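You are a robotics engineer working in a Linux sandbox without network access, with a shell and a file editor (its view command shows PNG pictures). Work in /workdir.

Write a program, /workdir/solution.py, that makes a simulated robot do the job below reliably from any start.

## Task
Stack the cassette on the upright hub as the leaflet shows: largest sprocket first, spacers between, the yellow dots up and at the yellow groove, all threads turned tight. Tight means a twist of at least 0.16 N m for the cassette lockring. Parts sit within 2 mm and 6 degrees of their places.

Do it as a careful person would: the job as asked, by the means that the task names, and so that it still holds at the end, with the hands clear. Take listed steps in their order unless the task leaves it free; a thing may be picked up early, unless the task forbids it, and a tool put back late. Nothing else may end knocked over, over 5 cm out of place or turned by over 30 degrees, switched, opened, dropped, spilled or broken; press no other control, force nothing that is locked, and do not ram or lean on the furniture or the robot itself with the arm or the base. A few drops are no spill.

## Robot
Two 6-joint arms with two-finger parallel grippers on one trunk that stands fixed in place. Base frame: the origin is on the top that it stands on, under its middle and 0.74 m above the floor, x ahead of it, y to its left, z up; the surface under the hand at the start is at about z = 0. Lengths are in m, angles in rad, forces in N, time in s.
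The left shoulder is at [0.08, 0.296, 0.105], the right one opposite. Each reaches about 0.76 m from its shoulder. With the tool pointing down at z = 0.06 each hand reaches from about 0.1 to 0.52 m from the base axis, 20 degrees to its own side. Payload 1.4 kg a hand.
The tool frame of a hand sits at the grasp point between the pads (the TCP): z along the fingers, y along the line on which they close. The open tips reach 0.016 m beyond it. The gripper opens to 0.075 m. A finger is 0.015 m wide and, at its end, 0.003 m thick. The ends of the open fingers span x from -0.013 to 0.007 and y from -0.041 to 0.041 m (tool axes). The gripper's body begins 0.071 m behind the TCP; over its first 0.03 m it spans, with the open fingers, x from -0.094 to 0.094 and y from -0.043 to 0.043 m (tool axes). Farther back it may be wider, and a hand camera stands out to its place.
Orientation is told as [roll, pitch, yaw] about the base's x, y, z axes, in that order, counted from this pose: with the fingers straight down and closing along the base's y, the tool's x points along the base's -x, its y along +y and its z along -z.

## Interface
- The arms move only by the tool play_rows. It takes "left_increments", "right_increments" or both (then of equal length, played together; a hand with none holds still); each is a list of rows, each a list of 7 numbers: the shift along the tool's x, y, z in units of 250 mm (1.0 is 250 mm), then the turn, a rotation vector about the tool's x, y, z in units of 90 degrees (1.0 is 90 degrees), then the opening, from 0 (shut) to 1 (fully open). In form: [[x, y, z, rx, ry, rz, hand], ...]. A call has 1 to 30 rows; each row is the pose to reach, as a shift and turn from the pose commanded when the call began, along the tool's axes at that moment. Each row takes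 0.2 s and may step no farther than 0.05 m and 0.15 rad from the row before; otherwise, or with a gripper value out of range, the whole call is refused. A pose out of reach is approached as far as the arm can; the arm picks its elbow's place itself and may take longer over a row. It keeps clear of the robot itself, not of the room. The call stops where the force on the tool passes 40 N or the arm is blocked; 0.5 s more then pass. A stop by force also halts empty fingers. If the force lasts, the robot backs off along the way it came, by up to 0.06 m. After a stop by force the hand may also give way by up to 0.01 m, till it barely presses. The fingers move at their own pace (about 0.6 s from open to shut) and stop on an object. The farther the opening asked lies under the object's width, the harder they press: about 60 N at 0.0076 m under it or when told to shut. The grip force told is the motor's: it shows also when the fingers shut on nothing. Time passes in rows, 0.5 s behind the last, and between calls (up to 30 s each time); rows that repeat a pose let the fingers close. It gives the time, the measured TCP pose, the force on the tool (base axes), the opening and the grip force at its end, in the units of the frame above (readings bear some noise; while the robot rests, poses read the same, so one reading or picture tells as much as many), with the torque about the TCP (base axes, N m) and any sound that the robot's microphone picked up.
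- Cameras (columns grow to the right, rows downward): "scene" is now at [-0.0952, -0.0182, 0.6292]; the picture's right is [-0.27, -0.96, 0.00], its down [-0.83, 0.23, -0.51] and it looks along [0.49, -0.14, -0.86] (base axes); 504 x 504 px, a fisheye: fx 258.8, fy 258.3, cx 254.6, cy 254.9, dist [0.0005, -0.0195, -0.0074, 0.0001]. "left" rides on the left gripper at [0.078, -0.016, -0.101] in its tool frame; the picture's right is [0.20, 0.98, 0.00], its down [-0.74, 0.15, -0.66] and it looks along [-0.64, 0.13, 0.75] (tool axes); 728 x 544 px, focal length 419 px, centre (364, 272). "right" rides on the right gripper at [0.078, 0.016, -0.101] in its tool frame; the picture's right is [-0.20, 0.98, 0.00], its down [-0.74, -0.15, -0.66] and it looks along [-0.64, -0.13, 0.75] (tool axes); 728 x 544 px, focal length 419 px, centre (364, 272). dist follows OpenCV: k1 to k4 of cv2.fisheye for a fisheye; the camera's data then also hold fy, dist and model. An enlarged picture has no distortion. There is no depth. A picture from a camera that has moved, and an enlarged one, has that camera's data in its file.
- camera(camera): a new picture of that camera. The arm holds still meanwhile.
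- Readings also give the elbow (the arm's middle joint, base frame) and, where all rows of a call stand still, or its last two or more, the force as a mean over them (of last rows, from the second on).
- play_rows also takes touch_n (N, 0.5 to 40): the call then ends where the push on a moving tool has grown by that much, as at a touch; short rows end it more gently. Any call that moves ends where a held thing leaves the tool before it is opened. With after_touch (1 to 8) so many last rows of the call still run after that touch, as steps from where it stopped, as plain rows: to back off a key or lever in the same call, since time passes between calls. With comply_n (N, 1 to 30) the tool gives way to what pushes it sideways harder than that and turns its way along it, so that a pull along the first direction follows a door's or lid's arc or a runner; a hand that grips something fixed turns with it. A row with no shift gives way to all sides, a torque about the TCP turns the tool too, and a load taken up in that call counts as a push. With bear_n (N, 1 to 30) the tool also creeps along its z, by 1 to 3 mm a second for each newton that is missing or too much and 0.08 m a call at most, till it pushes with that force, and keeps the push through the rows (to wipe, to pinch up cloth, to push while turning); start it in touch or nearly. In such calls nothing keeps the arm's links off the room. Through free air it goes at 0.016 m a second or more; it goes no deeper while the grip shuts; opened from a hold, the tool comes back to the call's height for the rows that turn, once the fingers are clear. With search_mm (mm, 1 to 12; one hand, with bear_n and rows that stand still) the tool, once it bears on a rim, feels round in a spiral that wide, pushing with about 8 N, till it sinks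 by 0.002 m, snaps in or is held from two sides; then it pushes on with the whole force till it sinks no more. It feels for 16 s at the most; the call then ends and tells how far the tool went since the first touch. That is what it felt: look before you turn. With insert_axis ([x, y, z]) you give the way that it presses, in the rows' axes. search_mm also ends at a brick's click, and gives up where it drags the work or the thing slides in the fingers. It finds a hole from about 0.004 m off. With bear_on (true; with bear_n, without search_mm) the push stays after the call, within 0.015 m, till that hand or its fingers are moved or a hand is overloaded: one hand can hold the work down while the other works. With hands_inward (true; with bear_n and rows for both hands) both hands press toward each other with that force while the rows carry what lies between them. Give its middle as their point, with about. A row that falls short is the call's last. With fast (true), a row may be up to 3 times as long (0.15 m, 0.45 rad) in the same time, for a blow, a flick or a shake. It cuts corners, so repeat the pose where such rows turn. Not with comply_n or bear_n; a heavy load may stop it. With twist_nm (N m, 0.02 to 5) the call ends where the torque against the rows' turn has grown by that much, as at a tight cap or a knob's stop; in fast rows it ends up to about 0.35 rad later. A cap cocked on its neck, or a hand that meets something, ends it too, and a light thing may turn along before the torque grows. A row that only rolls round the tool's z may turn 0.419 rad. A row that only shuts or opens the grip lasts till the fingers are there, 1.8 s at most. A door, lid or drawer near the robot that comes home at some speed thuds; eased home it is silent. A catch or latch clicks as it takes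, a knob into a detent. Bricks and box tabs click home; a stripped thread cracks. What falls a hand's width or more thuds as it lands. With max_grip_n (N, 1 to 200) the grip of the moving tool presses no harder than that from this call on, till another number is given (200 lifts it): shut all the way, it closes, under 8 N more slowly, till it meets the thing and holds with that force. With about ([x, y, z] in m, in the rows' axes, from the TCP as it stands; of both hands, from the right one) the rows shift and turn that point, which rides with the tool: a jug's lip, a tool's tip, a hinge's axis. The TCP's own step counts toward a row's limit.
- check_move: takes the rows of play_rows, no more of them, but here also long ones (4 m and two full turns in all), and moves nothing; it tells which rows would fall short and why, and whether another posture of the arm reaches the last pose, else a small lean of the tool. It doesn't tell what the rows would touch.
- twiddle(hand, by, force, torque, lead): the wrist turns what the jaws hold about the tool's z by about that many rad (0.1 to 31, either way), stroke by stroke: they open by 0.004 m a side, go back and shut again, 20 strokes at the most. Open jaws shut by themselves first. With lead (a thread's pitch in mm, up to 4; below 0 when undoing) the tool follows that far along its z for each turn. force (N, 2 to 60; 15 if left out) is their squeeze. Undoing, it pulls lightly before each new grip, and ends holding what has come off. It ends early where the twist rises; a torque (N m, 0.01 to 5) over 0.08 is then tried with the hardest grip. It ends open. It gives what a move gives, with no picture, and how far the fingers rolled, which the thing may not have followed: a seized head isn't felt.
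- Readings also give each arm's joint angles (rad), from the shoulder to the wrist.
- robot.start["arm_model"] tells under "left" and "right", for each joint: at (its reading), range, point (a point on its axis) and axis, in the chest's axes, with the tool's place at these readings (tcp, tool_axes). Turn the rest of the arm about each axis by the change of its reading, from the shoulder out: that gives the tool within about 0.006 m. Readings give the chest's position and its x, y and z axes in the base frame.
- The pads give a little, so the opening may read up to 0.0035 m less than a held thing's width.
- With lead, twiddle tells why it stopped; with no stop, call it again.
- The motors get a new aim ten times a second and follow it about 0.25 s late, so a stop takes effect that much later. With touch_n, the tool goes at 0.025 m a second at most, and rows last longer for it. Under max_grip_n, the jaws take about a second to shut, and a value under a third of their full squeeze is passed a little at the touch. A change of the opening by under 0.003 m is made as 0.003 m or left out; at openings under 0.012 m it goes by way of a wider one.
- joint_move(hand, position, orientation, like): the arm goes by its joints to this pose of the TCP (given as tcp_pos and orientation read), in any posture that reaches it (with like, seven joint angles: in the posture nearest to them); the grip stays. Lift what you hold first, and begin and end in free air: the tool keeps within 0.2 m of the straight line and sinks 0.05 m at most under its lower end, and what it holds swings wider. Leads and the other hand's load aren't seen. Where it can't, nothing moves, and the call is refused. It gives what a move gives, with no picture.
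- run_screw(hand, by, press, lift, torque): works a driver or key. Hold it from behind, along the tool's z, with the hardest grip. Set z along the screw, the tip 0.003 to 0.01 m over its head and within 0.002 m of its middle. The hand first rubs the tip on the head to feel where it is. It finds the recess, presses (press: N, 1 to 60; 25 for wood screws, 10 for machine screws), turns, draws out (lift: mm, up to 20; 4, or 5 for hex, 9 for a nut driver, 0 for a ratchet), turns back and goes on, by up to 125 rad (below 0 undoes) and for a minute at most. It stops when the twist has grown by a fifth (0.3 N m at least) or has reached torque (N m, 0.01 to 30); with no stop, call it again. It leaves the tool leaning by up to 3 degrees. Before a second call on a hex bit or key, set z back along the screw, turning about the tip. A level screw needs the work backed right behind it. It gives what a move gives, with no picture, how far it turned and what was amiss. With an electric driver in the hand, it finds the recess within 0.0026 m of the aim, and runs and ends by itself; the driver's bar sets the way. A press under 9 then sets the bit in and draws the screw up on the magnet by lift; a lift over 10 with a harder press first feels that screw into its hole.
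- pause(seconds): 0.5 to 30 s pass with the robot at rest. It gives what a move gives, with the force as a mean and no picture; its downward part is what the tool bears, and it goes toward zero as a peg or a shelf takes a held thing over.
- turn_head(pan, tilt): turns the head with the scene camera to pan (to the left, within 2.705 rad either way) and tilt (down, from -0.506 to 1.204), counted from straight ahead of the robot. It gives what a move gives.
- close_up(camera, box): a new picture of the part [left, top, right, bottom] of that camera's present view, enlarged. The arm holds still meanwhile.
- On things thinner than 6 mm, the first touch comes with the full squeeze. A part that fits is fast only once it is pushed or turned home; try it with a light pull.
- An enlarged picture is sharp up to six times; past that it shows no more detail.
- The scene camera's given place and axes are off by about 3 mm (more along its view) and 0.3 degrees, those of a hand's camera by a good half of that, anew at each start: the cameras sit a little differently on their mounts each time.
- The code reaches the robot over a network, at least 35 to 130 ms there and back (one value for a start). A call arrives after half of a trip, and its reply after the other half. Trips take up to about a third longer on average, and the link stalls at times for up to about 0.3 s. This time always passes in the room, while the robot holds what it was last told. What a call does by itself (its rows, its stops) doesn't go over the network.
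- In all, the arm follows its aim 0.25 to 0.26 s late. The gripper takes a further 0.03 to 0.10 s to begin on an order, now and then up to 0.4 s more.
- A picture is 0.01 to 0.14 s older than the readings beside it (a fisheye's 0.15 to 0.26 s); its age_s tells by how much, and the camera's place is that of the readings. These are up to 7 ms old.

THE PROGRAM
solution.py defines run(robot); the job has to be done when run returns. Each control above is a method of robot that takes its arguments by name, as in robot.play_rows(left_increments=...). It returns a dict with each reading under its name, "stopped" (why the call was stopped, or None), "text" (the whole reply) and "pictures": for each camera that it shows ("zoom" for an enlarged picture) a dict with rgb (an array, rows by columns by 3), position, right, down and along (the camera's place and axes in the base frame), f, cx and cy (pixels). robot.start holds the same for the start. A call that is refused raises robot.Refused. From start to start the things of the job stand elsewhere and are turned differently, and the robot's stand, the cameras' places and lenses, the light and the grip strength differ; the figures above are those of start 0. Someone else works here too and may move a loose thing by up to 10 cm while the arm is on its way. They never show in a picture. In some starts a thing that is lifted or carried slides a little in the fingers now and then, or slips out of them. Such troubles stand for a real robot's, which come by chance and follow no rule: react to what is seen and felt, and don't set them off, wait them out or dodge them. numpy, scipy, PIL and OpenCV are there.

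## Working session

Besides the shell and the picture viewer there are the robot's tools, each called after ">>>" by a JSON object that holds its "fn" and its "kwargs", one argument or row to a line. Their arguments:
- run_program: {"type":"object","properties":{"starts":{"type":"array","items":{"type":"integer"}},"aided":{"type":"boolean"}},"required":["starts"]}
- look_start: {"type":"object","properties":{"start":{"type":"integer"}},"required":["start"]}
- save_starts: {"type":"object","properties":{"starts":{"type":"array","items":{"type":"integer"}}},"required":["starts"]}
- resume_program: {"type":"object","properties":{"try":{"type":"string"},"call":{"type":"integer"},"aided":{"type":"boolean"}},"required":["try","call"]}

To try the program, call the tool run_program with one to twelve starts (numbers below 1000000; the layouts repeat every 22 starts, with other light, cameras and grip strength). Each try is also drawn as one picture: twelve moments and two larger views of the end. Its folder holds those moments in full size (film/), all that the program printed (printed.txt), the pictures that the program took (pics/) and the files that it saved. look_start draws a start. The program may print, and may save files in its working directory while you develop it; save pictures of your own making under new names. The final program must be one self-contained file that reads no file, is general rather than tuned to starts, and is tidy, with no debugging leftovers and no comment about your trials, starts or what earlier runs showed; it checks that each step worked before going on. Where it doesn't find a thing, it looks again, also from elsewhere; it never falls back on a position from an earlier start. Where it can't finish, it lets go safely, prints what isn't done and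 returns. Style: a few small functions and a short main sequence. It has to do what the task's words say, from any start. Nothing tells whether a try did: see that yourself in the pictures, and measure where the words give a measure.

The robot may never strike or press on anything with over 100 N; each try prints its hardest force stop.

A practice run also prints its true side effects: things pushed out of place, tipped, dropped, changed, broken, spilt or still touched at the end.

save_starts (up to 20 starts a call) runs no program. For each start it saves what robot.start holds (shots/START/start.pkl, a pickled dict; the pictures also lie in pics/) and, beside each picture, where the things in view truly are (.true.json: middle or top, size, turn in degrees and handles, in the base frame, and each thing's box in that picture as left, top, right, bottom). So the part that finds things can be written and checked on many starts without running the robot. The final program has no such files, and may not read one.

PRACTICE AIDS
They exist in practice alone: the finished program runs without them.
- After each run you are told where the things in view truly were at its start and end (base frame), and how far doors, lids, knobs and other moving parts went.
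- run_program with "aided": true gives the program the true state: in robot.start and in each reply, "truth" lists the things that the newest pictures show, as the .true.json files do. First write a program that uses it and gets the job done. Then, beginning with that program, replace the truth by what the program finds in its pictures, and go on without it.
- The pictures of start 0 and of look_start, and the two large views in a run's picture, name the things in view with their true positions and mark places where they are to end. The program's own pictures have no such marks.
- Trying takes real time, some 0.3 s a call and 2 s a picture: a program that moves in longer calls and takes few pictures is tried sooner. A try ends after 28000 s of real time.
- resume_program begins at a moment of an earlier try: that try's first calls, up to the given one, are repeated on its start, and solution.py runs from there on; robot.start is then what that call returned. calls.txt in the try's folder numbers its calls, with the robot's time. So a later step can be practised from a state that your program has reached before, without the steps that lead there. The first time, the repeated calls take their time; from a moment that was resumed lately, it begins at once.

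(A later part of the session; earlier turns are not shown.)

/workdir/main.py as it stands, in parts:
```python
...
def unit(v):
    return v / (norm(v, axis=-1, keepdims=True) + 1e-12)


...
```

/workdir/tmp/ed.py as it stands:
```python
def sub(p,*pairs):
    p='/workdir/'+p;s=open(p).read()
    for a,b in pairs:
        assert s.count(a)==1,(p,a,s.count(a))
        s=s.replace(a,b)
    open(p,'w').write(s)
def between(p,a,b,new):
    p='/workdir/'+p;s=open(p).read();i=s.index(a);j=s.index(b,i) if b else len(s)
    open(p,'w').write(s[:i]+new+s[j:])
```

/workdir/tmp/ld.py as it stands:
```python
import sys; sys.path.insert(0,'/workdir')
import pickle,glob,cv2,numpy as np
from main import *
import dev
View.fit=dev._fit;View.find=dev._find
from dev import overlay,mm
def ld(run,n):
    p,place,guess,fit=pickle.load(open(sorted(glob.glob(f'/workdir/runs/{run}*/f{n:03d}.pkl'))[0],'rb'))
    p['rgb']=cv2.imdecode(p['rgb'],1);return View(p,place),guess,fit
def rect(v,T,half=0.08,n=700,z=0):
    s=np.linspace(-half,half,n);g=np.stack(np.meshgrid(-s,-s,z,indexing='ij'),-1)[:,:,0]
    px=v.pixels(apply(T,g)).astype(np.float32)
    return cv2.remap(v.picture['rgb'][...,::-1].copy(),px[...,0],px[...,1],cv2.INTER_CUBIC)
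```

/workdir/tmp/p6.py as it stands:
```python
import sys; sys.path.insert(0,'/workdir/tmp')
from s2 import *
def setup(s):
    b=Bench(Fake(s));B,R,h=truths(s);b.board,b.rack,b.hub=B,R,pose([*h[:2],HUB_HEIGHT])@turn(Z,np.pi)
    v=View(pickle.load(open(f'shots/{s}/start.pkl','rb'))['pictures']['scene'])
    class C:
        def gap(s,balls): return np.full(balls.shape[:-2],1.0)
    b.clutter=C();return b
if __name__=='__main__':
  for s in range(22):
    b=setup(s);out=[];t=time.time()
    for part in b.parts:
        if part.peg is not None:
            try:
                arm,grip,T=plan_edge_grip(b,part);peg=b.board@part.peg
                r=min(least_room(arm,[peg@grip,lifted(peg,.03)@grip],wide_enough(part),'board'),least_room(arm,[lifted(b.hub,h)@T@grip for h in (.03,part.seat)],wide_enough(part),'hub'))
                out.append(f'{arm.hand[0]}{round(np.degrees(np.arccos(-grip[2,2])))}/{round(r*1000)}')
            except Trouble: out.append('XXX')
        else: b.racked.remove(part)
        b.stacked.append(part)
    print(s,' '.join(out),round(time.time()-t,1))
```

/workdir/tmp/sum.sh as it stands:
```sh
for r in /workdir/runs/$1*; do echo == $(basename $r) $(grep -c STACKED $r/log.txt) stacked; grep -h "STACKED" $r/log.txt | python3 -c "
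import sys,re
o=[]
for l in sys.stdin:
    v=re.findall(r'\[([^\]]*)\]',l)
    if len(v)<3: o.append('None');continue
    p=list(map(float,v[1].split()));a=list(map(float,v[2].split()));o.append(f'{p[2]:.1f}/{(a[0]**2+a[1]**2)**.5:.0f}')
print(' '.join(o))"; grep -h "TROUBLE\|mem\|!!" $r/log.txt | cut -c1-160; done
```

>>> {"fn": "run_program", "kwargs": {
  "starts": [0,16,1,2,7,9]
}}

```text
start 0: the program ran to its end; ended at 261 s after 116 calls; force stops 0; side effects: none; picture: runs/033_start0/film.png
truly, at the start (base frame, m): thirty six tooth sprocket middle [0.486, 0.287, 0.086], turned 95.0 degrees; thirty two tooth sprocket middle [0.448, 0.283, 0.078], turned 95.0 degrees; sprocket spacer middle [0.42, -0.158, 0.027], turned -95.0 degrees; twenty eight tooth sprocket middle [0.41, 0.28, 0.07], turned 95.0 degrees; sprocket spacer middle [0.414, -0.229, 0.027], turned -95.0 degrees; twenty four tooth sprocket middle [0.372, 0.277, 0.062], turned 95.0 degrees; sprocket spacer middle [0.408, -0.301, 0.027], turned -95.0 degrees; twenty one tooth sprocket middle [0.333, 0.274, 0.056], turned 95.0 degrees; sprocket spacer middle [0.402, -0.373, 0.027], turned -95.0 degrees; eighteen tooth sprocket middle [0.295, 0.27, 0.05], turned 95.0 degrees; sixteen tooth sprocket middle [0.257, 0.267, 0.046], turned 95.0 degrees; fourteen tooth sprocket middle [0.273, -0.086, 0.025], turned -95.0 degrees; sprocket spacer middle [0.341, -0.26, 0.027], turned -95.0 degrees; twelve tooth sprocket middle [0.266, -0.175, 0.025], turned -95.0 degrees; sprocket spacer middle [0.335, -0.331, 0.027], turned -95.0 degrees; eleven tooth sprocket middle [0.259, -0.26, 0.026], turned -95.0 degrees
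truly, at the end (base frame, m): thirty six tooth sprocket middle [0.31, 0.065, 0.126], turned -89.0 degrees; thirty two tooth sprocket middle [0.31, 0.065, 0.13], turned -90.0 degrees; twenty eight tooth sprocket middle [0.41, 0.28, 0.07], turned 95.0 degrees; twenty four tooth sprocket middle [0.372, 0.277, 0.062], turned 95.0 degrees; twenty one tooth sprocket middle [0.333, 0.274, 0.057], turned 95.0 degrees; eighteen tooth sprocket middle [0.295, 0.271, 0.051], turned 95.0 degrees; sprocket spacer middle [0.31, 0.065, 0.128], turned -69.0 degrees; sixteen tooth sprocket middle [0.257, 0.268, 0.047], turned 95.0 degrees; fourteen tooth sprocket middle [0.273, -0.086, 0.025], turned -95.0 degrees; twelve tooth sprocket middle [0.266, -0.175, 0.025], turned -95.0 degrees; eleven tooth sprocket middle [0.259, -0.26, 0.026], turned -95.0 degrees; cassette lockring middle [0.252, -0.345, 0.025], turned -95.0 degrees; spacer board middle [0.334, -0.223, 0.015], turned -95.0 degrees; sprocket board middle [0.371, 0.277, 0.014], turned -85.0 degrees; cassette leaflet middle [0.617, -0.059, 0.133], turned -86.0 degrees

start 16: the program ran to its end; ended at 198 s after 93 calls; force stops 0; side effects: cs cog is still touched; picture: runs/033_start16/film.png
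truly, at the start (base frame, m): thirty six tooth sprocket middle [0.382, -0.173, 0.086], turned 102.0 degrees; thirty two tooth sprocket middle [0.345, -0.181, 0.078], turned 102.0 degrees; twenty eight tooth sprocket middle [0.307, -0.189, 0.07], turned 102.0 degrees; twenty four tooth sprocket middle [0.27, -0.197, 0.062], turned 102.0 degrees; twenty one tooth sprocket middle [0.232, -0.206, 0.056], turned 102.0 degrees; eighteen tooth sprocket middle [0.195, -0.214, 0.05], turned 102.0 degrees; sixteen tooth sprocket middle [0.158, -0.222, 0.046], turned 102.0 degrees; fourteen tooth sprocket middle [0.129, -0.539, 0.025], turned -115.0 degrees; twelve tooth sprocket middle [0.091, -0.621, 0.025], turned -115.0 degrees; cassette lockring middle [0.02, -0.775, 0.025], turned -115.0 degrees; pedal leaflet middle [0.549, 0.275, 0.133], turned -90.0 degrees; sprocket board middle [0.269, -0.197, 0.014], turned -78.0 degrees; red pedal body middle [0.375, 0.525, 0.06], turned -90.0 degrees; amber reflector middle [0.3, 0.077, 0.039], turned -90.0 degrees; left pedal board middle [0.28, 0.525, 0.021], turned -90.0 degrees; red pedal body middle [0.375, 0.025, 0.06], turned -90.0 degrees
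truly, at the end (base frame, m): thirty six tooth sprocket middle [0.26, -0.436, 0.199], turned -90.0 degrees; sprocket spacer middle [0.272, -0.592, 0.027], turned -115.0 degrees; thirty two tooth sprocket middle [0.345, -0.181, 0.078], turned 102.0 degrees; sprocket spacer middle [0.241, -0.657, 0.027], turned -115.0 degrees; twenty eight tooth sprocket middle [0.307, -0.189, 0.07], turned 102.0 degrees; twenty four tooth sprocket middle [0.27, -0.197, 0.062], turned 102.0 degrees; twenty one tooth sprocket middle [0.232, -0.206, 0.057], turned 102.0 degrees; eighteen tooth sprocket middle [0.195, -0.214, 0.051], turned 102.0 degrees; sprocket spacer middle [0.193, -0.595, 0.027], turned -115.0 degrees; sixteen tooth sprocket middle [0.158, -0.222, 0.047], turned 102.0 degrees; fourteen tooth sprocket middle [0.129, -0.539, 0.025], turned -115.0 degrees; eleven tooth sprocket middle [0.055, -0.698, 0.026], turned -115.0 degrees; cassette lockring middle [0.02, -0.775, 0.025], turned -115.0 degrees; spacer board middle [0.139, -0.689, 0.015], turned -115.0 degrees; cassette leaflet middle [0.491, -0.65, 0.133], turned -105.0 degrees; sprocket board middle [0.269, -0.197, 0.014], turned -78.0 degrees

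start 1: the program ran to its end; ended at 961 s after 452 calls; force stops 0; side effects: none; picture: runs/033_start1/film.png
truly, at the start (base frame, m): thirty six tooth sprocket middle [0.319, -0.04, 0.086], turned 94.0 degrees; thirty two tooth sprocket middle [0.281, -0.043, 0.078], turned 94.0 degrees; twenty eight tooth sprocket middle [0.243, -0.046, 0.07], turned 94.0 degrees; sprocket spacer middle [0.35, -0.448, 0.027], turned -81.0 degrees; twenty four tooth sprocket middle [0.204, -0.049, 0.062], turned 94.0 degrees; twenty one tooth sprocket middle [0.166, -0.052, 0.056], turned 94.0 degrees; sprocket spacer middle [0.372, -0.59, 0.027], turned -81.0 degrees; eighteen tooth sprocket middle [0.128, -0.055, 0.05], turned 94.0 degrees; sixteen tooth sprocket middle [0.09, -0.058, 0.046], turned 94.0 degrees; sprocket spacer middle [0.276, -0.423, 0.027], turned -81.0 degrees; fourteen tooth sprocket middle [0.18, -0.34, 0.025], turned -81.0 degrees; sprocket spacer middle [0.286, -0.494, 0.027], turned -81.0 degrees; twelve tooth sprocket middle [0.194, -0.429, 0.025], turned -81.0 degrees; sprocket spacer middle [0.297, -0.565, 0.027], turned -81.0 degrees; eleven tooth sprocket middle [0.206, -0.513, 0.026], turned -81.0 degrees; cassette lockring middle [0.219, -0.597, 0.025], turned -81.0 degrees
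truly, at the end (base frame, m): thirty six tooth sprocket middle [0.31, -0.185, 0.126], turned -90.0 degrees; thirty two tooth sprocket middle [0.31, -0.185, 0.13], turned -90.0 degrees; twenty eight tooth sprocket middle [0.31, -0.185, 0.134], turned -90.0 degrees; twenty four tooth sprocket middle [0.31, -0.185, 0.138], turned -90.0 degrees; twenty one tooth sprocket middle [0.31, -0.185, 0.142], turned -90.0 degrees; eighteen tooth sprocket middle [0.31, -0.185, 0.145], turned -89.0 degrees; sixteen tooth sprocket middle [0.089, -0.058, 0.047], turned 94.0 degrees; cassette lockring middle [0.219, -0.597, 0.025], turned -81.0 degrees; sprocket board middle [0.203, -0.049, 0.014], turned -86.0 degrees; small pedal bearing middle [0.225, 0.219, 0.023], turned -90.0 degrees; dust cap middle [0.285, 0.245, 0.022], turned -90.0 degrees; large pedal bearing middle [0.225, 0.275, 0.023], turned -90.0 degrees; amber reflector middle [0.35, 0.223, 0.039], turned -90.0 degrees; spindle nut middle [0.285, 0.305, 0.022], turned -90.0 degrees; spacer board middle [0.271, -0.46, 0.015], turned -81.0 degrees; spindle seal middle [0.225, 0.331, 0.022], turned -90.0 degrees

start 2: the program ran to its end; ended at 1163 s after 563 calls; force stops 0; side effects: none; picture: runs/033_start2/film.png
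truly, at the start (base frame, m): thirty six tooth sprocket middle [0.444, 0.132, 0.086], turned 73.0 degrees; sprocket spacer middle [0.383, -0.167, 0.027], turned -100.0 degrees; thirty two tooth sprocket middle [0.407, 0.143, 0.078], turned 73.0 degrees; sprocket spacer middle [0.371, -0.238, 0.027], turned -100.0 degrees; twenty eight tooth sprocket middle [0.371, 0.154, 0.07], turned 73.0 degrees; sprocket spacer middle [0.359, -0.309, 0.027], turned -100.0 degrees; twenty four tooth sprocket middle [0.334, 0.165, 0.062], turned 73.0 degrees; sprocket spacer middle [0.346, -0.38, 0.027], turned -100.0 degrees; twenty one tooth sprocket middle [0.297, 0.177, 0.056], turned 73.0 degrees; sprocket spacer middle [0.334, -0.451, 0.027], turned -100.0 degrees; eighteen tooth sprocket middle [0.261, 0.188, 0.05], turned 73.0 degrees; sixteen tooth sprocket middle [0.224, 0.199, 0.046], turned 73.0 degrees; fourteen tooth sprocket middle [0.232, -0.153, 0.025], turned -100.0 degrees; twelve tooth sprocket middle [0.216, -0.241, 0.025], turned -100.0 degrees; eleven tooth sprocket middle [0.202, -0.325, 0.026], turned -100.0 degrees; amber reflector middle [0.35, 0.423, 0.039], turned -90.0 degrees
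truly, at the end (base frame, m): thirty six tooth sprocket middle [0.31, 0.015, 0.126], turned -90.0 degrees; thirty two tooth sprocket middle [0.31, 0.015, 0.13], turned -90.0 degrees; twenty eight tooth sprocket middle [0.31, 0.015, 0.134], turned -90.0 degrees; twenty four tooth sprocket middle [0.31, 0.015, 0.138], turned -90.0 degrees; twenty one tooth sprocket middle [0.31, 0.015, 0.142], turned -90.0 degrees; sprocket spacer middle [0.31, 0.015, 0.159], turned -21.0 degrees; eighteen tooth sprocket middle [0.31, 0.015, 0.145], turned -90.0 degrees; sixteen tooth sprocket middle [0.31, 0.015, 0.149], turned -90.0 degrees; fourteen tooth sprocket middle [0.31, 0.015, 0.153], turned -90.0 degrees; twelve tooth sprocket middle [0.31, 0.015, 0.157], turned -90.0 degrees; eleven tooth sprocket middle [0.202, -0.325, 0.026], turned -100.0 degrees; cassette lockring middle [0.187, -0.409, 0.025], turned -100.0 degrees; spacer board middle [0.28, -0.295, 0.015], turned -100.0 degrees; cassette leaflet middle [0.546, -0.206, 0.133], turned -89.0 degrees

start 7: the program ran to its end; ended at 976 s after 497 calls; force stops 0; side effects: none; picture: runs/033_start7/film.png
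truly, at the start (base frame, m): thirty six tooth sprocket middle [0.424, 0.043, 0.086], turned 102.0 degrees; sprocket spacer middle [0.34, -0.311, 0.027], turned -91.0 degrees; thirty two tooth sprocket middle [0.387, 0.035, 0.078], turned 102.0 degrees; sprocket spacer middle [0.339, -0.383, 0.027], turned -91.0 degrees; twenty eight tooth sprocket middle [0.349, 0.027, 0.07], turned 102.0 degrees; sprocket spacer middle [0.338, -0.455, 0.027], turned -91.0 degrees; twenty four tooth sprocket middle [0.312, 0.019, 0.062], turned 102.0 degrees; twenty one tooth sprocket middle [0.274, 0.011, 0.056], turned 102.0 degrees; eighteen tooth sprocket middle [0.237, 0.003, 0.05], turned 102.0 degrees; sixteen tooth sprocket middle [0.2, -0.005, 0.046], turned 102.0 degrees; fourteen tooth sprocket middle [0.188, -0.321, 0.025], turned -91.0 degrees; eleven tooth sprocket middle [0.186, -0.496, 0.026], turned -91.0 degrees; cassette lockring middle [0.184, -0.581, 0.025], turned -91.0 degrees; red pedal body middle [0.425, 0.275, 0.06], turned -90.0 degrees; bronze sleeve middle [0.35, 0.275, 0.053], turned -90.0 degrees; amber reflector middle [0.35, 0.327, 0.039], turned -90.0 degrees
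truly, at the end (base frame, m): thirty six tooth sprocket middle [0.31, -0.185, 0.126], turned -90.0 degrees; thirty two tooth sprocket middle [0.31, -0.185, 0.13], turned -90.0 degrees; twenty eight tooth sprocket middle [0.31, -0.185, 0.134], turned -90.0 degrees; twenty four tooth sprocket middle [0.31, -0.185, 0.138], turned -90.0 degrees; twenty one tooth sprocket middle [0.31, -0.185, 0.142], turned -90.0 degrees; eighteen tooth sprocket middle [0.31, -0.185, 0.145], turned -90.0 degrees; sixteen tooth sprocket middle [0.31, -0.185, 0.149], turned -90.0 degrees; fourteen tooth sprocket middle [0.188, -0.321, 0.025], turned -91.0 degrees; twelve tooth sprocket middle [0.187, -0.411, 0.025], turned -91.0 degrees; spacer board middle [0.258, -0.454, 0.015], turned -91.0 degrees; sprocket board middle [0.311, 0.018, 0.014], turned -78.0 degrees; cassette leaflet middle [0.584, -0.243, 0.133], turned -94.0 degrees

start 9: the program ran to its end; ended at 930 s after 452 calls; force stops 0; side effects: none; picture: runs/033_start9/film.png
truly, at the start (base frame, m): thirty six tooth sprocket middle [0.506, 0.307, 0.086], turned 90.0 degrees; thirty two tooth sprocket middle [0.467, 0.307, 0.078], turned 90.0 degrees; twenty eight tooth sprocket middle [0.429, 0.307, 0.07], turned 90.0 degrees; sprocket spacer middle [0.354, -0.199, 0.027], turned -91.0 degrees; twenty four tooth sprocket middle [0.391, 0.307, 0.062], turned 90.0 degrees; sprocket spacer middle [0.352, -0.271, 0.027], turned -91.0 degrees; twenty one tooth sprocket middle [0.352, 0.308, 0.056], turned 90.0 degrees; sprocket spacer middle [0.351, -0.343, 0.027], turned -91.0 degrees; eighteen tooth sprocket middle [0.314, 0.308, 0.05], turned 90.0 degrees; sixteen tooth sprocket middle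 [0.276, 0.308, 0.046], turned 90.0 degrees; fourteen tooth sprocket middle [0.206, -0.063, 0.025], turned -91.0 degrees; twelve tooth sprocket middle [0.203, -0.153, 0.025], turned -91.0 degrees; eleven tooth sprocket middle [0.201, -0.238, 0.026], turned -91.0 degrees; cassette lockring middle [0.199, -0.323, 0.025], turned -91.0 degrees; sprocket board middle [0.39, 0.308, 0.014], turned -90.0 degrees; spacer board middle [0.274, -0.197, 0.015], turned -91.0 degrees
truly, at the end (base frame, m): thirty six tooth sprocket middle [0.31, 0.115, 0.126], turned -90.0 degrees; thirty two tooth sprocket middle [0.31, 0.115, 0.13], turned -90.0 degrees; sprocket spacer middle [0.31, 0.115, 0.147], turned -29.0 degrees; twenty eight tooth sprocket middle [0.31, 0.115, 0.134], turned -90.0 degrees; twenty four tooth sprocket middle [0.31, 0.115, 0.138], turned -90.0 degrees; twenty one tooth sprocket middle [0.31, 0.115, 0.142], turned -90.0 degrees; eighteen tooth sprocket middle [0.31, 0.115, 0.145], turned -90.0 degrees; sixteen tooth sprocket middle [0.278, 0.308, 0.046], turned 85.0 degrees; fourteen tooth sprocket middle [0.206, -0.063, 0.025], turned -91.0 degrees; twelve tooth sprocket middle [0.203, -0.153, 0.025], turned -91.0 degrees; eleven tooth sprocket middle [0.201, -0.238, 0.026], turned -91.0 degrees; cassette lockring middle [0.199, -0.323, 0.025], turned -91.0 degrees
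```

```bash
cd /workdir; bash tmp/sum.sh 033
```

```text
== 033_start0 2 stacked
0.3/0 0.8/0
[116 261s 266r] TROUBLE the left arm finds no free way ['park', 'travel', 'route']
[116 261s 266r] mem 213 cpu 20.81089192
== 033_start1 12 stacked
0.0/0 0.6/0 0.7/4 0.6/0 -0.0/0 0.5/1 -0.3/0 0.7/0 -0.7/0 0.1/0 -0.6/0 -0.0/0
[452 961s 1156r] TROUBLE the right arm was held up ['fetch_racked', 'g', 'pinch_racked', 'move', 'follow']
[452 961s 1156r] mem 215 cpu 47.347408726
== 033_start16 0 stacked

[93 198s 203r] TROUBLE the 36 tooth sprocket does not go on the hub ['put_on_pinched']
[93 198s 203r] mem 216 cpu 13.091090756
== 033_start2 18 stacked
-0.1/0 0.4/1 1.4/3 0.4/1 -0.4/0 0.5/1 -0.7/0 0.1/1 -0.6/0 0.5/1 -0.7/0 0.5/1 -0.8/0 0.1/1 -0.6/0 -0.4/1 -0.5/0 -1.1/0
[563 1163s 1515r] TROUBLE the 11 tooth sprocket could not be taken from the board ['g', 'fetch_pegged']
[563 1163s 1515r] mem 214 cpu 60.841233594
== 033_start7 14 stacked
-0.2/0 0.3/1 -0.4/0 0.2/0 -0.7/0 0.2/1 -0.5/0 -0.1/1 -0.6/0 -0.1/1 -0.5/0 0.3/1 -0.7/0 -0.2/0
[497 976s 1207r] TROUBLE the right arm was held up ['g', 'fetch_pegged', 'follow']
[497 976s 1207r] mem 215 cpu 47.255450839
== 033_start9 12 stacked
-0.3/1 1.0/2 0.1/1 0.3/2 -0.1/1 1.0/2 -0.4/0 0.8/2 -0.0/1 0.8/2 -0.0/1 4.1/17
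[452 930s 1115r] mem 219 cpu 50.417865573
```

```bash
cd /workdir
f(){ grep -v "calibrate\|find_hub \|__init__\|CHECKP" runs/033_start$1/log.txt | cut -c1-175 | tail -$2; echo; }; f 16 36; f 2 14; f 1 6; f 7 4; f 9 16
```

```text
[31 82s 68r] f011 spot_racked share 0.7 off [-0.   3.8 -0.9] [ 0.3  0.6 -1.7] at [ 380.7 -173.2   86.4]
[36 90s 75r] pinch_racked right P [ 366.2 -115.9  106.6] lag [-0.5  0.1 -0.2] [-0.   0.1 -0.1] F [0.3, -0.3, 1.4] w 1.2 50.5
[37 91s 78r] lift_from_slot right P [ 367.8 -115.5  127.1] lag [ 1.2  0.4 -0.5] [ 0.  0. -0.] F [0.3, 0.1, -1.0] w 1.2 50.2
[42 110s 96r] f012 find_hub_again share 0.67 off [ 3.4 -0.6  0. ] [ 0.6 -1.   0.3] at [ 259.6 -439.5  162. ]
[44 112s 99r] f013 seen_pinch share 0.48 off [ 6.3 -5.5  4.6] [0.2 1.4 0.2] at [ 256.7 -435.3  189. ]
[45 112s 102r] f014 seen_pinch share 0.58 off [ 2.2 -1.7 -0.6] [ 0.1  1.2 -2. ] at [ 260.9 -439.1  183.9]
[45 112s 102r] grip change [ 1.7 -0.2 -1.3] [ 0.1  1.3 -0.9]
[50 120s 109r]   wiggle (0.001, 0.025, 1) part [ 0.5 -2.2 -1.8] [-0.   0.2  0.1] aim [-0.  -1.5 -1.8] [-0.2  0.2  0.1] F [-0.8, -0.4, 0.7] w 1.2
[51 122s 111r]   wiggle (0.001, 0.025, 1) part [ 0.2 -2.8 -2.2] [-0.8  0.5  0.6] aim [-0.  -1.5 -6.6] [-0.2  0.2  0.1] F [-0.9, 1.3, 3.9] w 1.2
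[52 127s 117r]   wiggle (0.002, 0.037000000000000005, 2) part [ 0.3 -1.9 -3.1] [-0.6  0.3  0. ] aim [-0.  -1.5 -7. ] [-0.2  0.2  0.1] F [-0.6, 0.7, 4.1] w 1.2
[52 127s 117r] slip_on -> -3.1 depth -31.8
[55 130s 122r] f015 find_hub_again share 0.69 off [ 5.5 -1.8 -1.1] [ 0.6 -1.4  0.2] at [ 257.5 -438.3  160.9]
[57 132s 125r] f016 seen_pinch share 0.38 off [ 5.4 -7.1  6.7] [0.2 0.3 1.2] at [ 257.1 -432.5  190.7]
[58 132s 127r] f017 seen_pinch share 0.57 off [ 1.3 -2.8  1.9] [-0.2  0.2 -1. ] at [ 261.1 -436.9  185.9]
[58 132s 127r] grip change [ 1.1 -2.   1.3] [-0.2  0.2 -1. ]
[63 140s 136r]   wiggle (0.001, 0.025, 1) part [ 0.1 -0.7 -1.5] [0.3 0.2 0.2] aim [ 0.   0.2 -2.8] [-0.2  0.1  0.3] F [0.2, 1.5, 2.2] w 1.2
[64 142s 140r]   wiggle (0.001, 0.025, 1) part [ 0.1 -0.6 -1.8] [-1.1  0.3  0.7] aim [ 0.   0.2 -7.3] [-0.2  0.1  0.3] F [0.9, 2.8, 3.9] w 1.2
[65 147s 147r]   wiggle (0.002, 0.037000000000000005, 2) part [ 0.2  0.6 -1.8] [-1.5  0.2  0.4] aim [ 0.   0.2 -7.6] [-0.2  0.1  0.3] F [1.6, -0.4, 2.9] w 1.2
[65 147s 147r] slip_on -> -1.8 depth -31.8
[68 151s 153r] f018 find_hub_again share 0.55 off [ 5.  -0.2  2. ] [ 0.6 -0.6 -0.3] at [ 257.9 -439.9  164. ]
[70 152s 156r] f019 seen_pinch share 0.41 off [ 4.4 -4.8  5.3] [ 0.2 -0.   2.2] at [ 258.8 -434.3  189.1]
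[71 152s 158r] f020 seen_pinch share 0.66 off [ 0.4 -1.5  1. ] [ 0.1 -0.6  0.6] at [ 262.8 -437.6  184.7]
[71 152s 158r] grip change [ 0.3 -0.2  0.2] [ 0.2 -0.3  1.4]
[76 160s 165r]   wiggle (0.001, 0.025, 1) part [-1.   0.3 -0. ] [-1.1 -0.1 -0.4] aim [-0.8  1.2 -1.4] [-0.4 -0.2 -0.1] F [-0.1, 0.4, 1.4] w 1.2
[77 163s 168r]   wiggle (0.001, 0.025, 1) part [ 0.1  1.3 -0.5] [-1.3  0.   0. ] aim [-0.7  1.1 -4.5] [-0.4 -0.2 -0.1] F [1.0, 0.5, 0.3] w 1.2
[78 168s 172r]   wiggle (0.002, 0.037000000000000005, 2) part [-1.2  1.1 -0.8] [-1.4  0.1 -0.1] aim [-0.7  1.1 -4.9] [-0.4 -0.2 -0.1] F [0.1, -0.3, 1.0] w 1.2
[78 168s 172r] slip_on -> -0.8 depth -31.8
[81 171s 177r] f021 find_hub_again share 0.14 off [-2.4 -8.9 -6.8] [ 0.2 -0.6  0. ] at [ 265.3 -431.2  155.2]
[85 181s 188r] f022 seen_pinch share 0.46 off [ 2.8 -3.2  4.2] [0.2 0.3 0.7] at [ 260.5 -436.6  187.4]
[85 181s 188r] grip change [ 0.5 -0.4  1.2] [0.2 0.3 0.7]
[90 189s 194r]   wiggle (0.001, 0.025, 1) part [-0.7 -0.9  0.7] [-1.1  0.1  0.1] aim [-0.7  0.2 -2.3] [-0.3 -0.1  0.2] F [-1.5, 0.9, 2.9] w 1.2
[91 191s 197r]   wiggle (0.001, 0.025, 1) part [-1.  -0.2 -0.3] [-1.6  0.1  0.4] aim [-0.7  0.2 -4.6] [-0.3 -0.1  0.2] F [-1.2, 3.4, 4.1] w 1.2
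[92 196s 201r]   wiggle (0.002, 0.037000000000000005, 2) part [-1.   0.9 -0.5] [-1.4 -0.  -0.2] aim [-0.7  0.2 -5.6] [-0.3 -0.1  0.2] F [1.0, 2.1, 3.4] w 1.2
[92 196s 201r] slip_on -> -0.5 depth -31.8
[93 198s 203r] TROUBLE the 36 tooth sprocket does not go on the hub ['put_on_pinched']
[93 198s 203r] mem 216 cpu 13.091090756

[549 1143s 1475r]   wiggle (0.001, 0.025, 1) part [-1.6  0.9 -2.6] [-0.   0.2 -0.3] aim [-1.2  0.7 -3.4] [ 0.1  0.1 -0.1] F [0.1, 0.8, 0.7] w 39.6
[549 1143s 1475r] slip_on -> -2.6 depth -2.2
[555 1154s 1505r] f089 find_stacked share 0.94 off [ 0.  -0.2 -1. ] [-0.3  0.1 -0. ] at [306.9  19.1 157.7]
[555 1154s 1505r] STACKED spacer 9 [ 0.  -0.2 -1.1] [-0.3  0.1 -0. ]
[555 1154s 1505r] plan the 11 tooth sprocket right lean 25 head -123 turn 0 0.0
[557 1160s 1509r] f090 spot_pegged share 0.4 off [ 2.8 -0.7 -0.4] [-0.  -1.2 -0.4] at [ 203.4 -326.5   23.7]
[557 1160s 1509r] plan the 11 tooth sprocket right lean 25 head -123 turn 0 0.0
[559 1161s 1511r] f091 spot_pegged share 0.4 off [ 3.2 -0.2 -0. ] [-0.2 -0.9 -0.1] at [ 202.8 -326.9   24. ]
[559 1161s 1511r] plan the 11 tooth sprocket right lean 25 head -123 turn 0 0.0
[561 1162s 1512r] f092 spot_pegged share 0.4 off [ 2.8 -0.6 -0.3] [ 0.  -1.2 -0.4] at [ 203.3 -326.5   23.8]
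[561 1162s 1512r] plan the 11 tooth sprocket right lean 25 head -123 turn 0 0.0
[563 1163s 1515r] f093 spot_pegged share 0.4 off [ 3.1 -0.1 -0.1] [-0.2 -0.7 -0.1] at [ 203. -327.   24.]
[563 1163s 1515r] TROUBLE the 11 tooth sprocket could not be taken from the board ['g', 'fetch_pegged']
[563 1163s 1515r] mem 214 cpu 60.841233594

[445 944s 1144r] plan 16 right from -65 tip -5 side 1 turn 25 rolled 0.0 0.1
[448 954s 1152r] f072 spot_racked share 0.52 off [ 0.4 -3.   0.6] [ 1.9  0.2 -2.3] at [ 84.3 -55.   48.7]
[448 954s 1152r] plan 16 right from -65 tip -5 side 1 turn 25 rolled 0.0 0.2
[450 956s 1154r] f073 spot_racked share 0.62 off [ 0.8 -3.  -0.9] [ 1.7 -0.4 -1.6] at [ 85.8 -54.9  49. ]
[452 961s 1156r] TROUBLE the right arm was held up ['fetch_racked', 'g', 'pinch_racked', 'move', 'follow']
[452 961s 1156r] mem 215 cpu 47.347408726

[494 970s 1202r] plan the 14 tooth sprocket right lean 15 head -129 turn 0 0.0
[496 975s 1206r] f080 spot_pegged share 0.63 off [-0.2 -2.7  0.4] [-0.1 -0.4 -0.3] at [ 186.4 -318.4   23.2]
[497 976s 1207r] TROUBLE the right arm was held up ['g', 'fetch_pegged', 'follow']
[497 976s 1207r] mem 215 cpu 47.255450839

[423 869s 1004r]   wiggle (0.001, 0.025, 1) part [  0.5  -0.7 -15.7] [0.1 0.1 0.1] aim [  0.3  -0.8 -15.7] [-0.1 -0.   0.1] F [0.4, -0.6, -1.2] w 0.7
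[423 869s 1004r] slip_on -> -15.7 depth -12.0
[429 886s 1033r] f071 find_stacked share 0.56 off [-0.2 -0.1 -0.3] [0.4 0.5 0.1] at [311.7 114.8 144.6]
[429 886s 1034r] STACKED the 18 tooth sprocket [ 0. -0. -0.] [0.4 0.5 0.1]
[429 886s 1034r] plan spacer 6 right lean 30 head 0 turn -120 0.2
[432 895s 1043r] f072 spot_pegged share 0.97 off [ 1.2 -0.6 -0. ] [-0.2  0.3 -0. ] at [ 359.8 -129.7   26.4]
[437 901s 1051r] fetch_pegged right P [ 355.9 -130.1   65.6] lag [ 0.1 -0.8 -3.4] [-0.2  0.3 -0.2] F [-0.5, -0.8, -1.1] w 39.6 54.1
[439 905s 1058r] f073 line_up share 0.91 off [-0.8 -0.9  1.2] [-0.7 -0.8 -0. ] at [314.  112.9 188.4]
[439 905s 1059r] f074 find_hub_again share 0.64 off [-0.1 -1.   0.5] [-0.4  0.   1.3] at [311.6 115.7 162.5]
[444 913s 1069r]   wiggle (0.001, 0.025, 1) part [-0.9  0.7 -4.9] [ 0.1  0.2 -0. ] aim [ 0.1 -0.5 -3.5] [0.  0.1 0.3] F [-3.2, -5.2, -3.6] w 39.6
[445 915s 1075r]   wiggle (0.001, 0.025, 1) part [ -0.9   0.5 -11.1] [-0.1  0.2  0.1] aim [  0.1  -0.5 -11.4] [0.  0.1 0.3] F [0.7, 0.4, 1.7] w 39.6
[446 918s 1092r]   wiggle (0.001, 0.025, 1) part [ -0.8   0.4 -11.5] [-0.6  0.6 -0.1] aim [  0.1  -0.4 -17.6] [0.  0.1 0.3] F [1.3, 1.5, 3.3] w 39.6
[446 918s 1092r] slip_on -> -11.5 depth -14.1
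[452 930s 1115r] f075 find_stacked share 0.52 off [-1.1 -0.1  2.9] [-7.4 15.1  0. ] at [312.6 114.9 149.8]
[452 930s 1115r] STACKED spacer 6 [-0.1  0.2  4.1] [-7.4 15.1  0. ]
[452 930s 1115r] mem 219 cpu 50.417865573
```

```bash
cd /workdir/tmp; cat > d1.py <<'E'
from ck import *
import json
for n in (12,13,14,15,16,17,18,19,20):
    v,g,f=ld('033_start16',n);c=v.place[:3,3]-g[:3,3];p=v.picture
    print(n,'dist %.3f el %.0f az %.0f'%(norm(c),np.degrees(np.arcsin(unit(c)[2])),np.degrees(np.arctan2(c[1],c[0]))),np.array(p['position'])*1000,p.get('age_s'),round(p['f']))
v,g,f=ld('033_start16',12);print([k for k in v.picture])
ims=[cv2.resize(cv2.imread(glob.glob(f'/workdir/runs/033_start16/f{n:03d}*.jpg')[0]),(728,544)) for n in (12,14,15,17)]
cv2.imwrite('a.png',np.vstack([np.hstack(ims[:2]),np.hstack(ims[2:])]))
E
python3 d1.py; sed -n 40,46p ../runs/033_start16/calls.txt | cut -c1-200
```

```text
12 dist 0.265 el 36 az 111 [ 204.5 -228.9  333.2] 0.034 888
13 dist 0.710 el 39 az 130 [-93.6 -20.7 631.7] 0.22 1314
14 dist 0.251 el 33 az 110 [ 204.5 -228.9  333.2] 0.033 690
15 dist 0.313 el 39 az 106 [ 211.8 -194.2  372.3] 0.032 1044
16 dist 0.709 el 39 az 130 [-93.6 -20.7 631.7] 0.218 1314
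17 dist 0.298 el 36 az 106 [ 211.9 -194.1  372.4] 0.025 817
18 dist 0.305 el 37 az 96 [ 256.3 -184.2  359.2] 0.035 1015
19 dist 0.709 el 39 az 130 [-93.6 -20.7 631.7] 0.241 1316
20 dist 0.290 el 34 az 95 [ 257.1 -184.3  358.6] 0.047 796
['position', 'right', 'down', 'along', 'f', 'cx', 'cy', 'age_s', 'rgb']
40 107.6 s play_rows
41 110.4 s play_rows
42 110.5 s close_up
43 111.7 s play_rows
44 111.8 s close_up
45 112.3 s close_up
46 114.0 s play_rows
```

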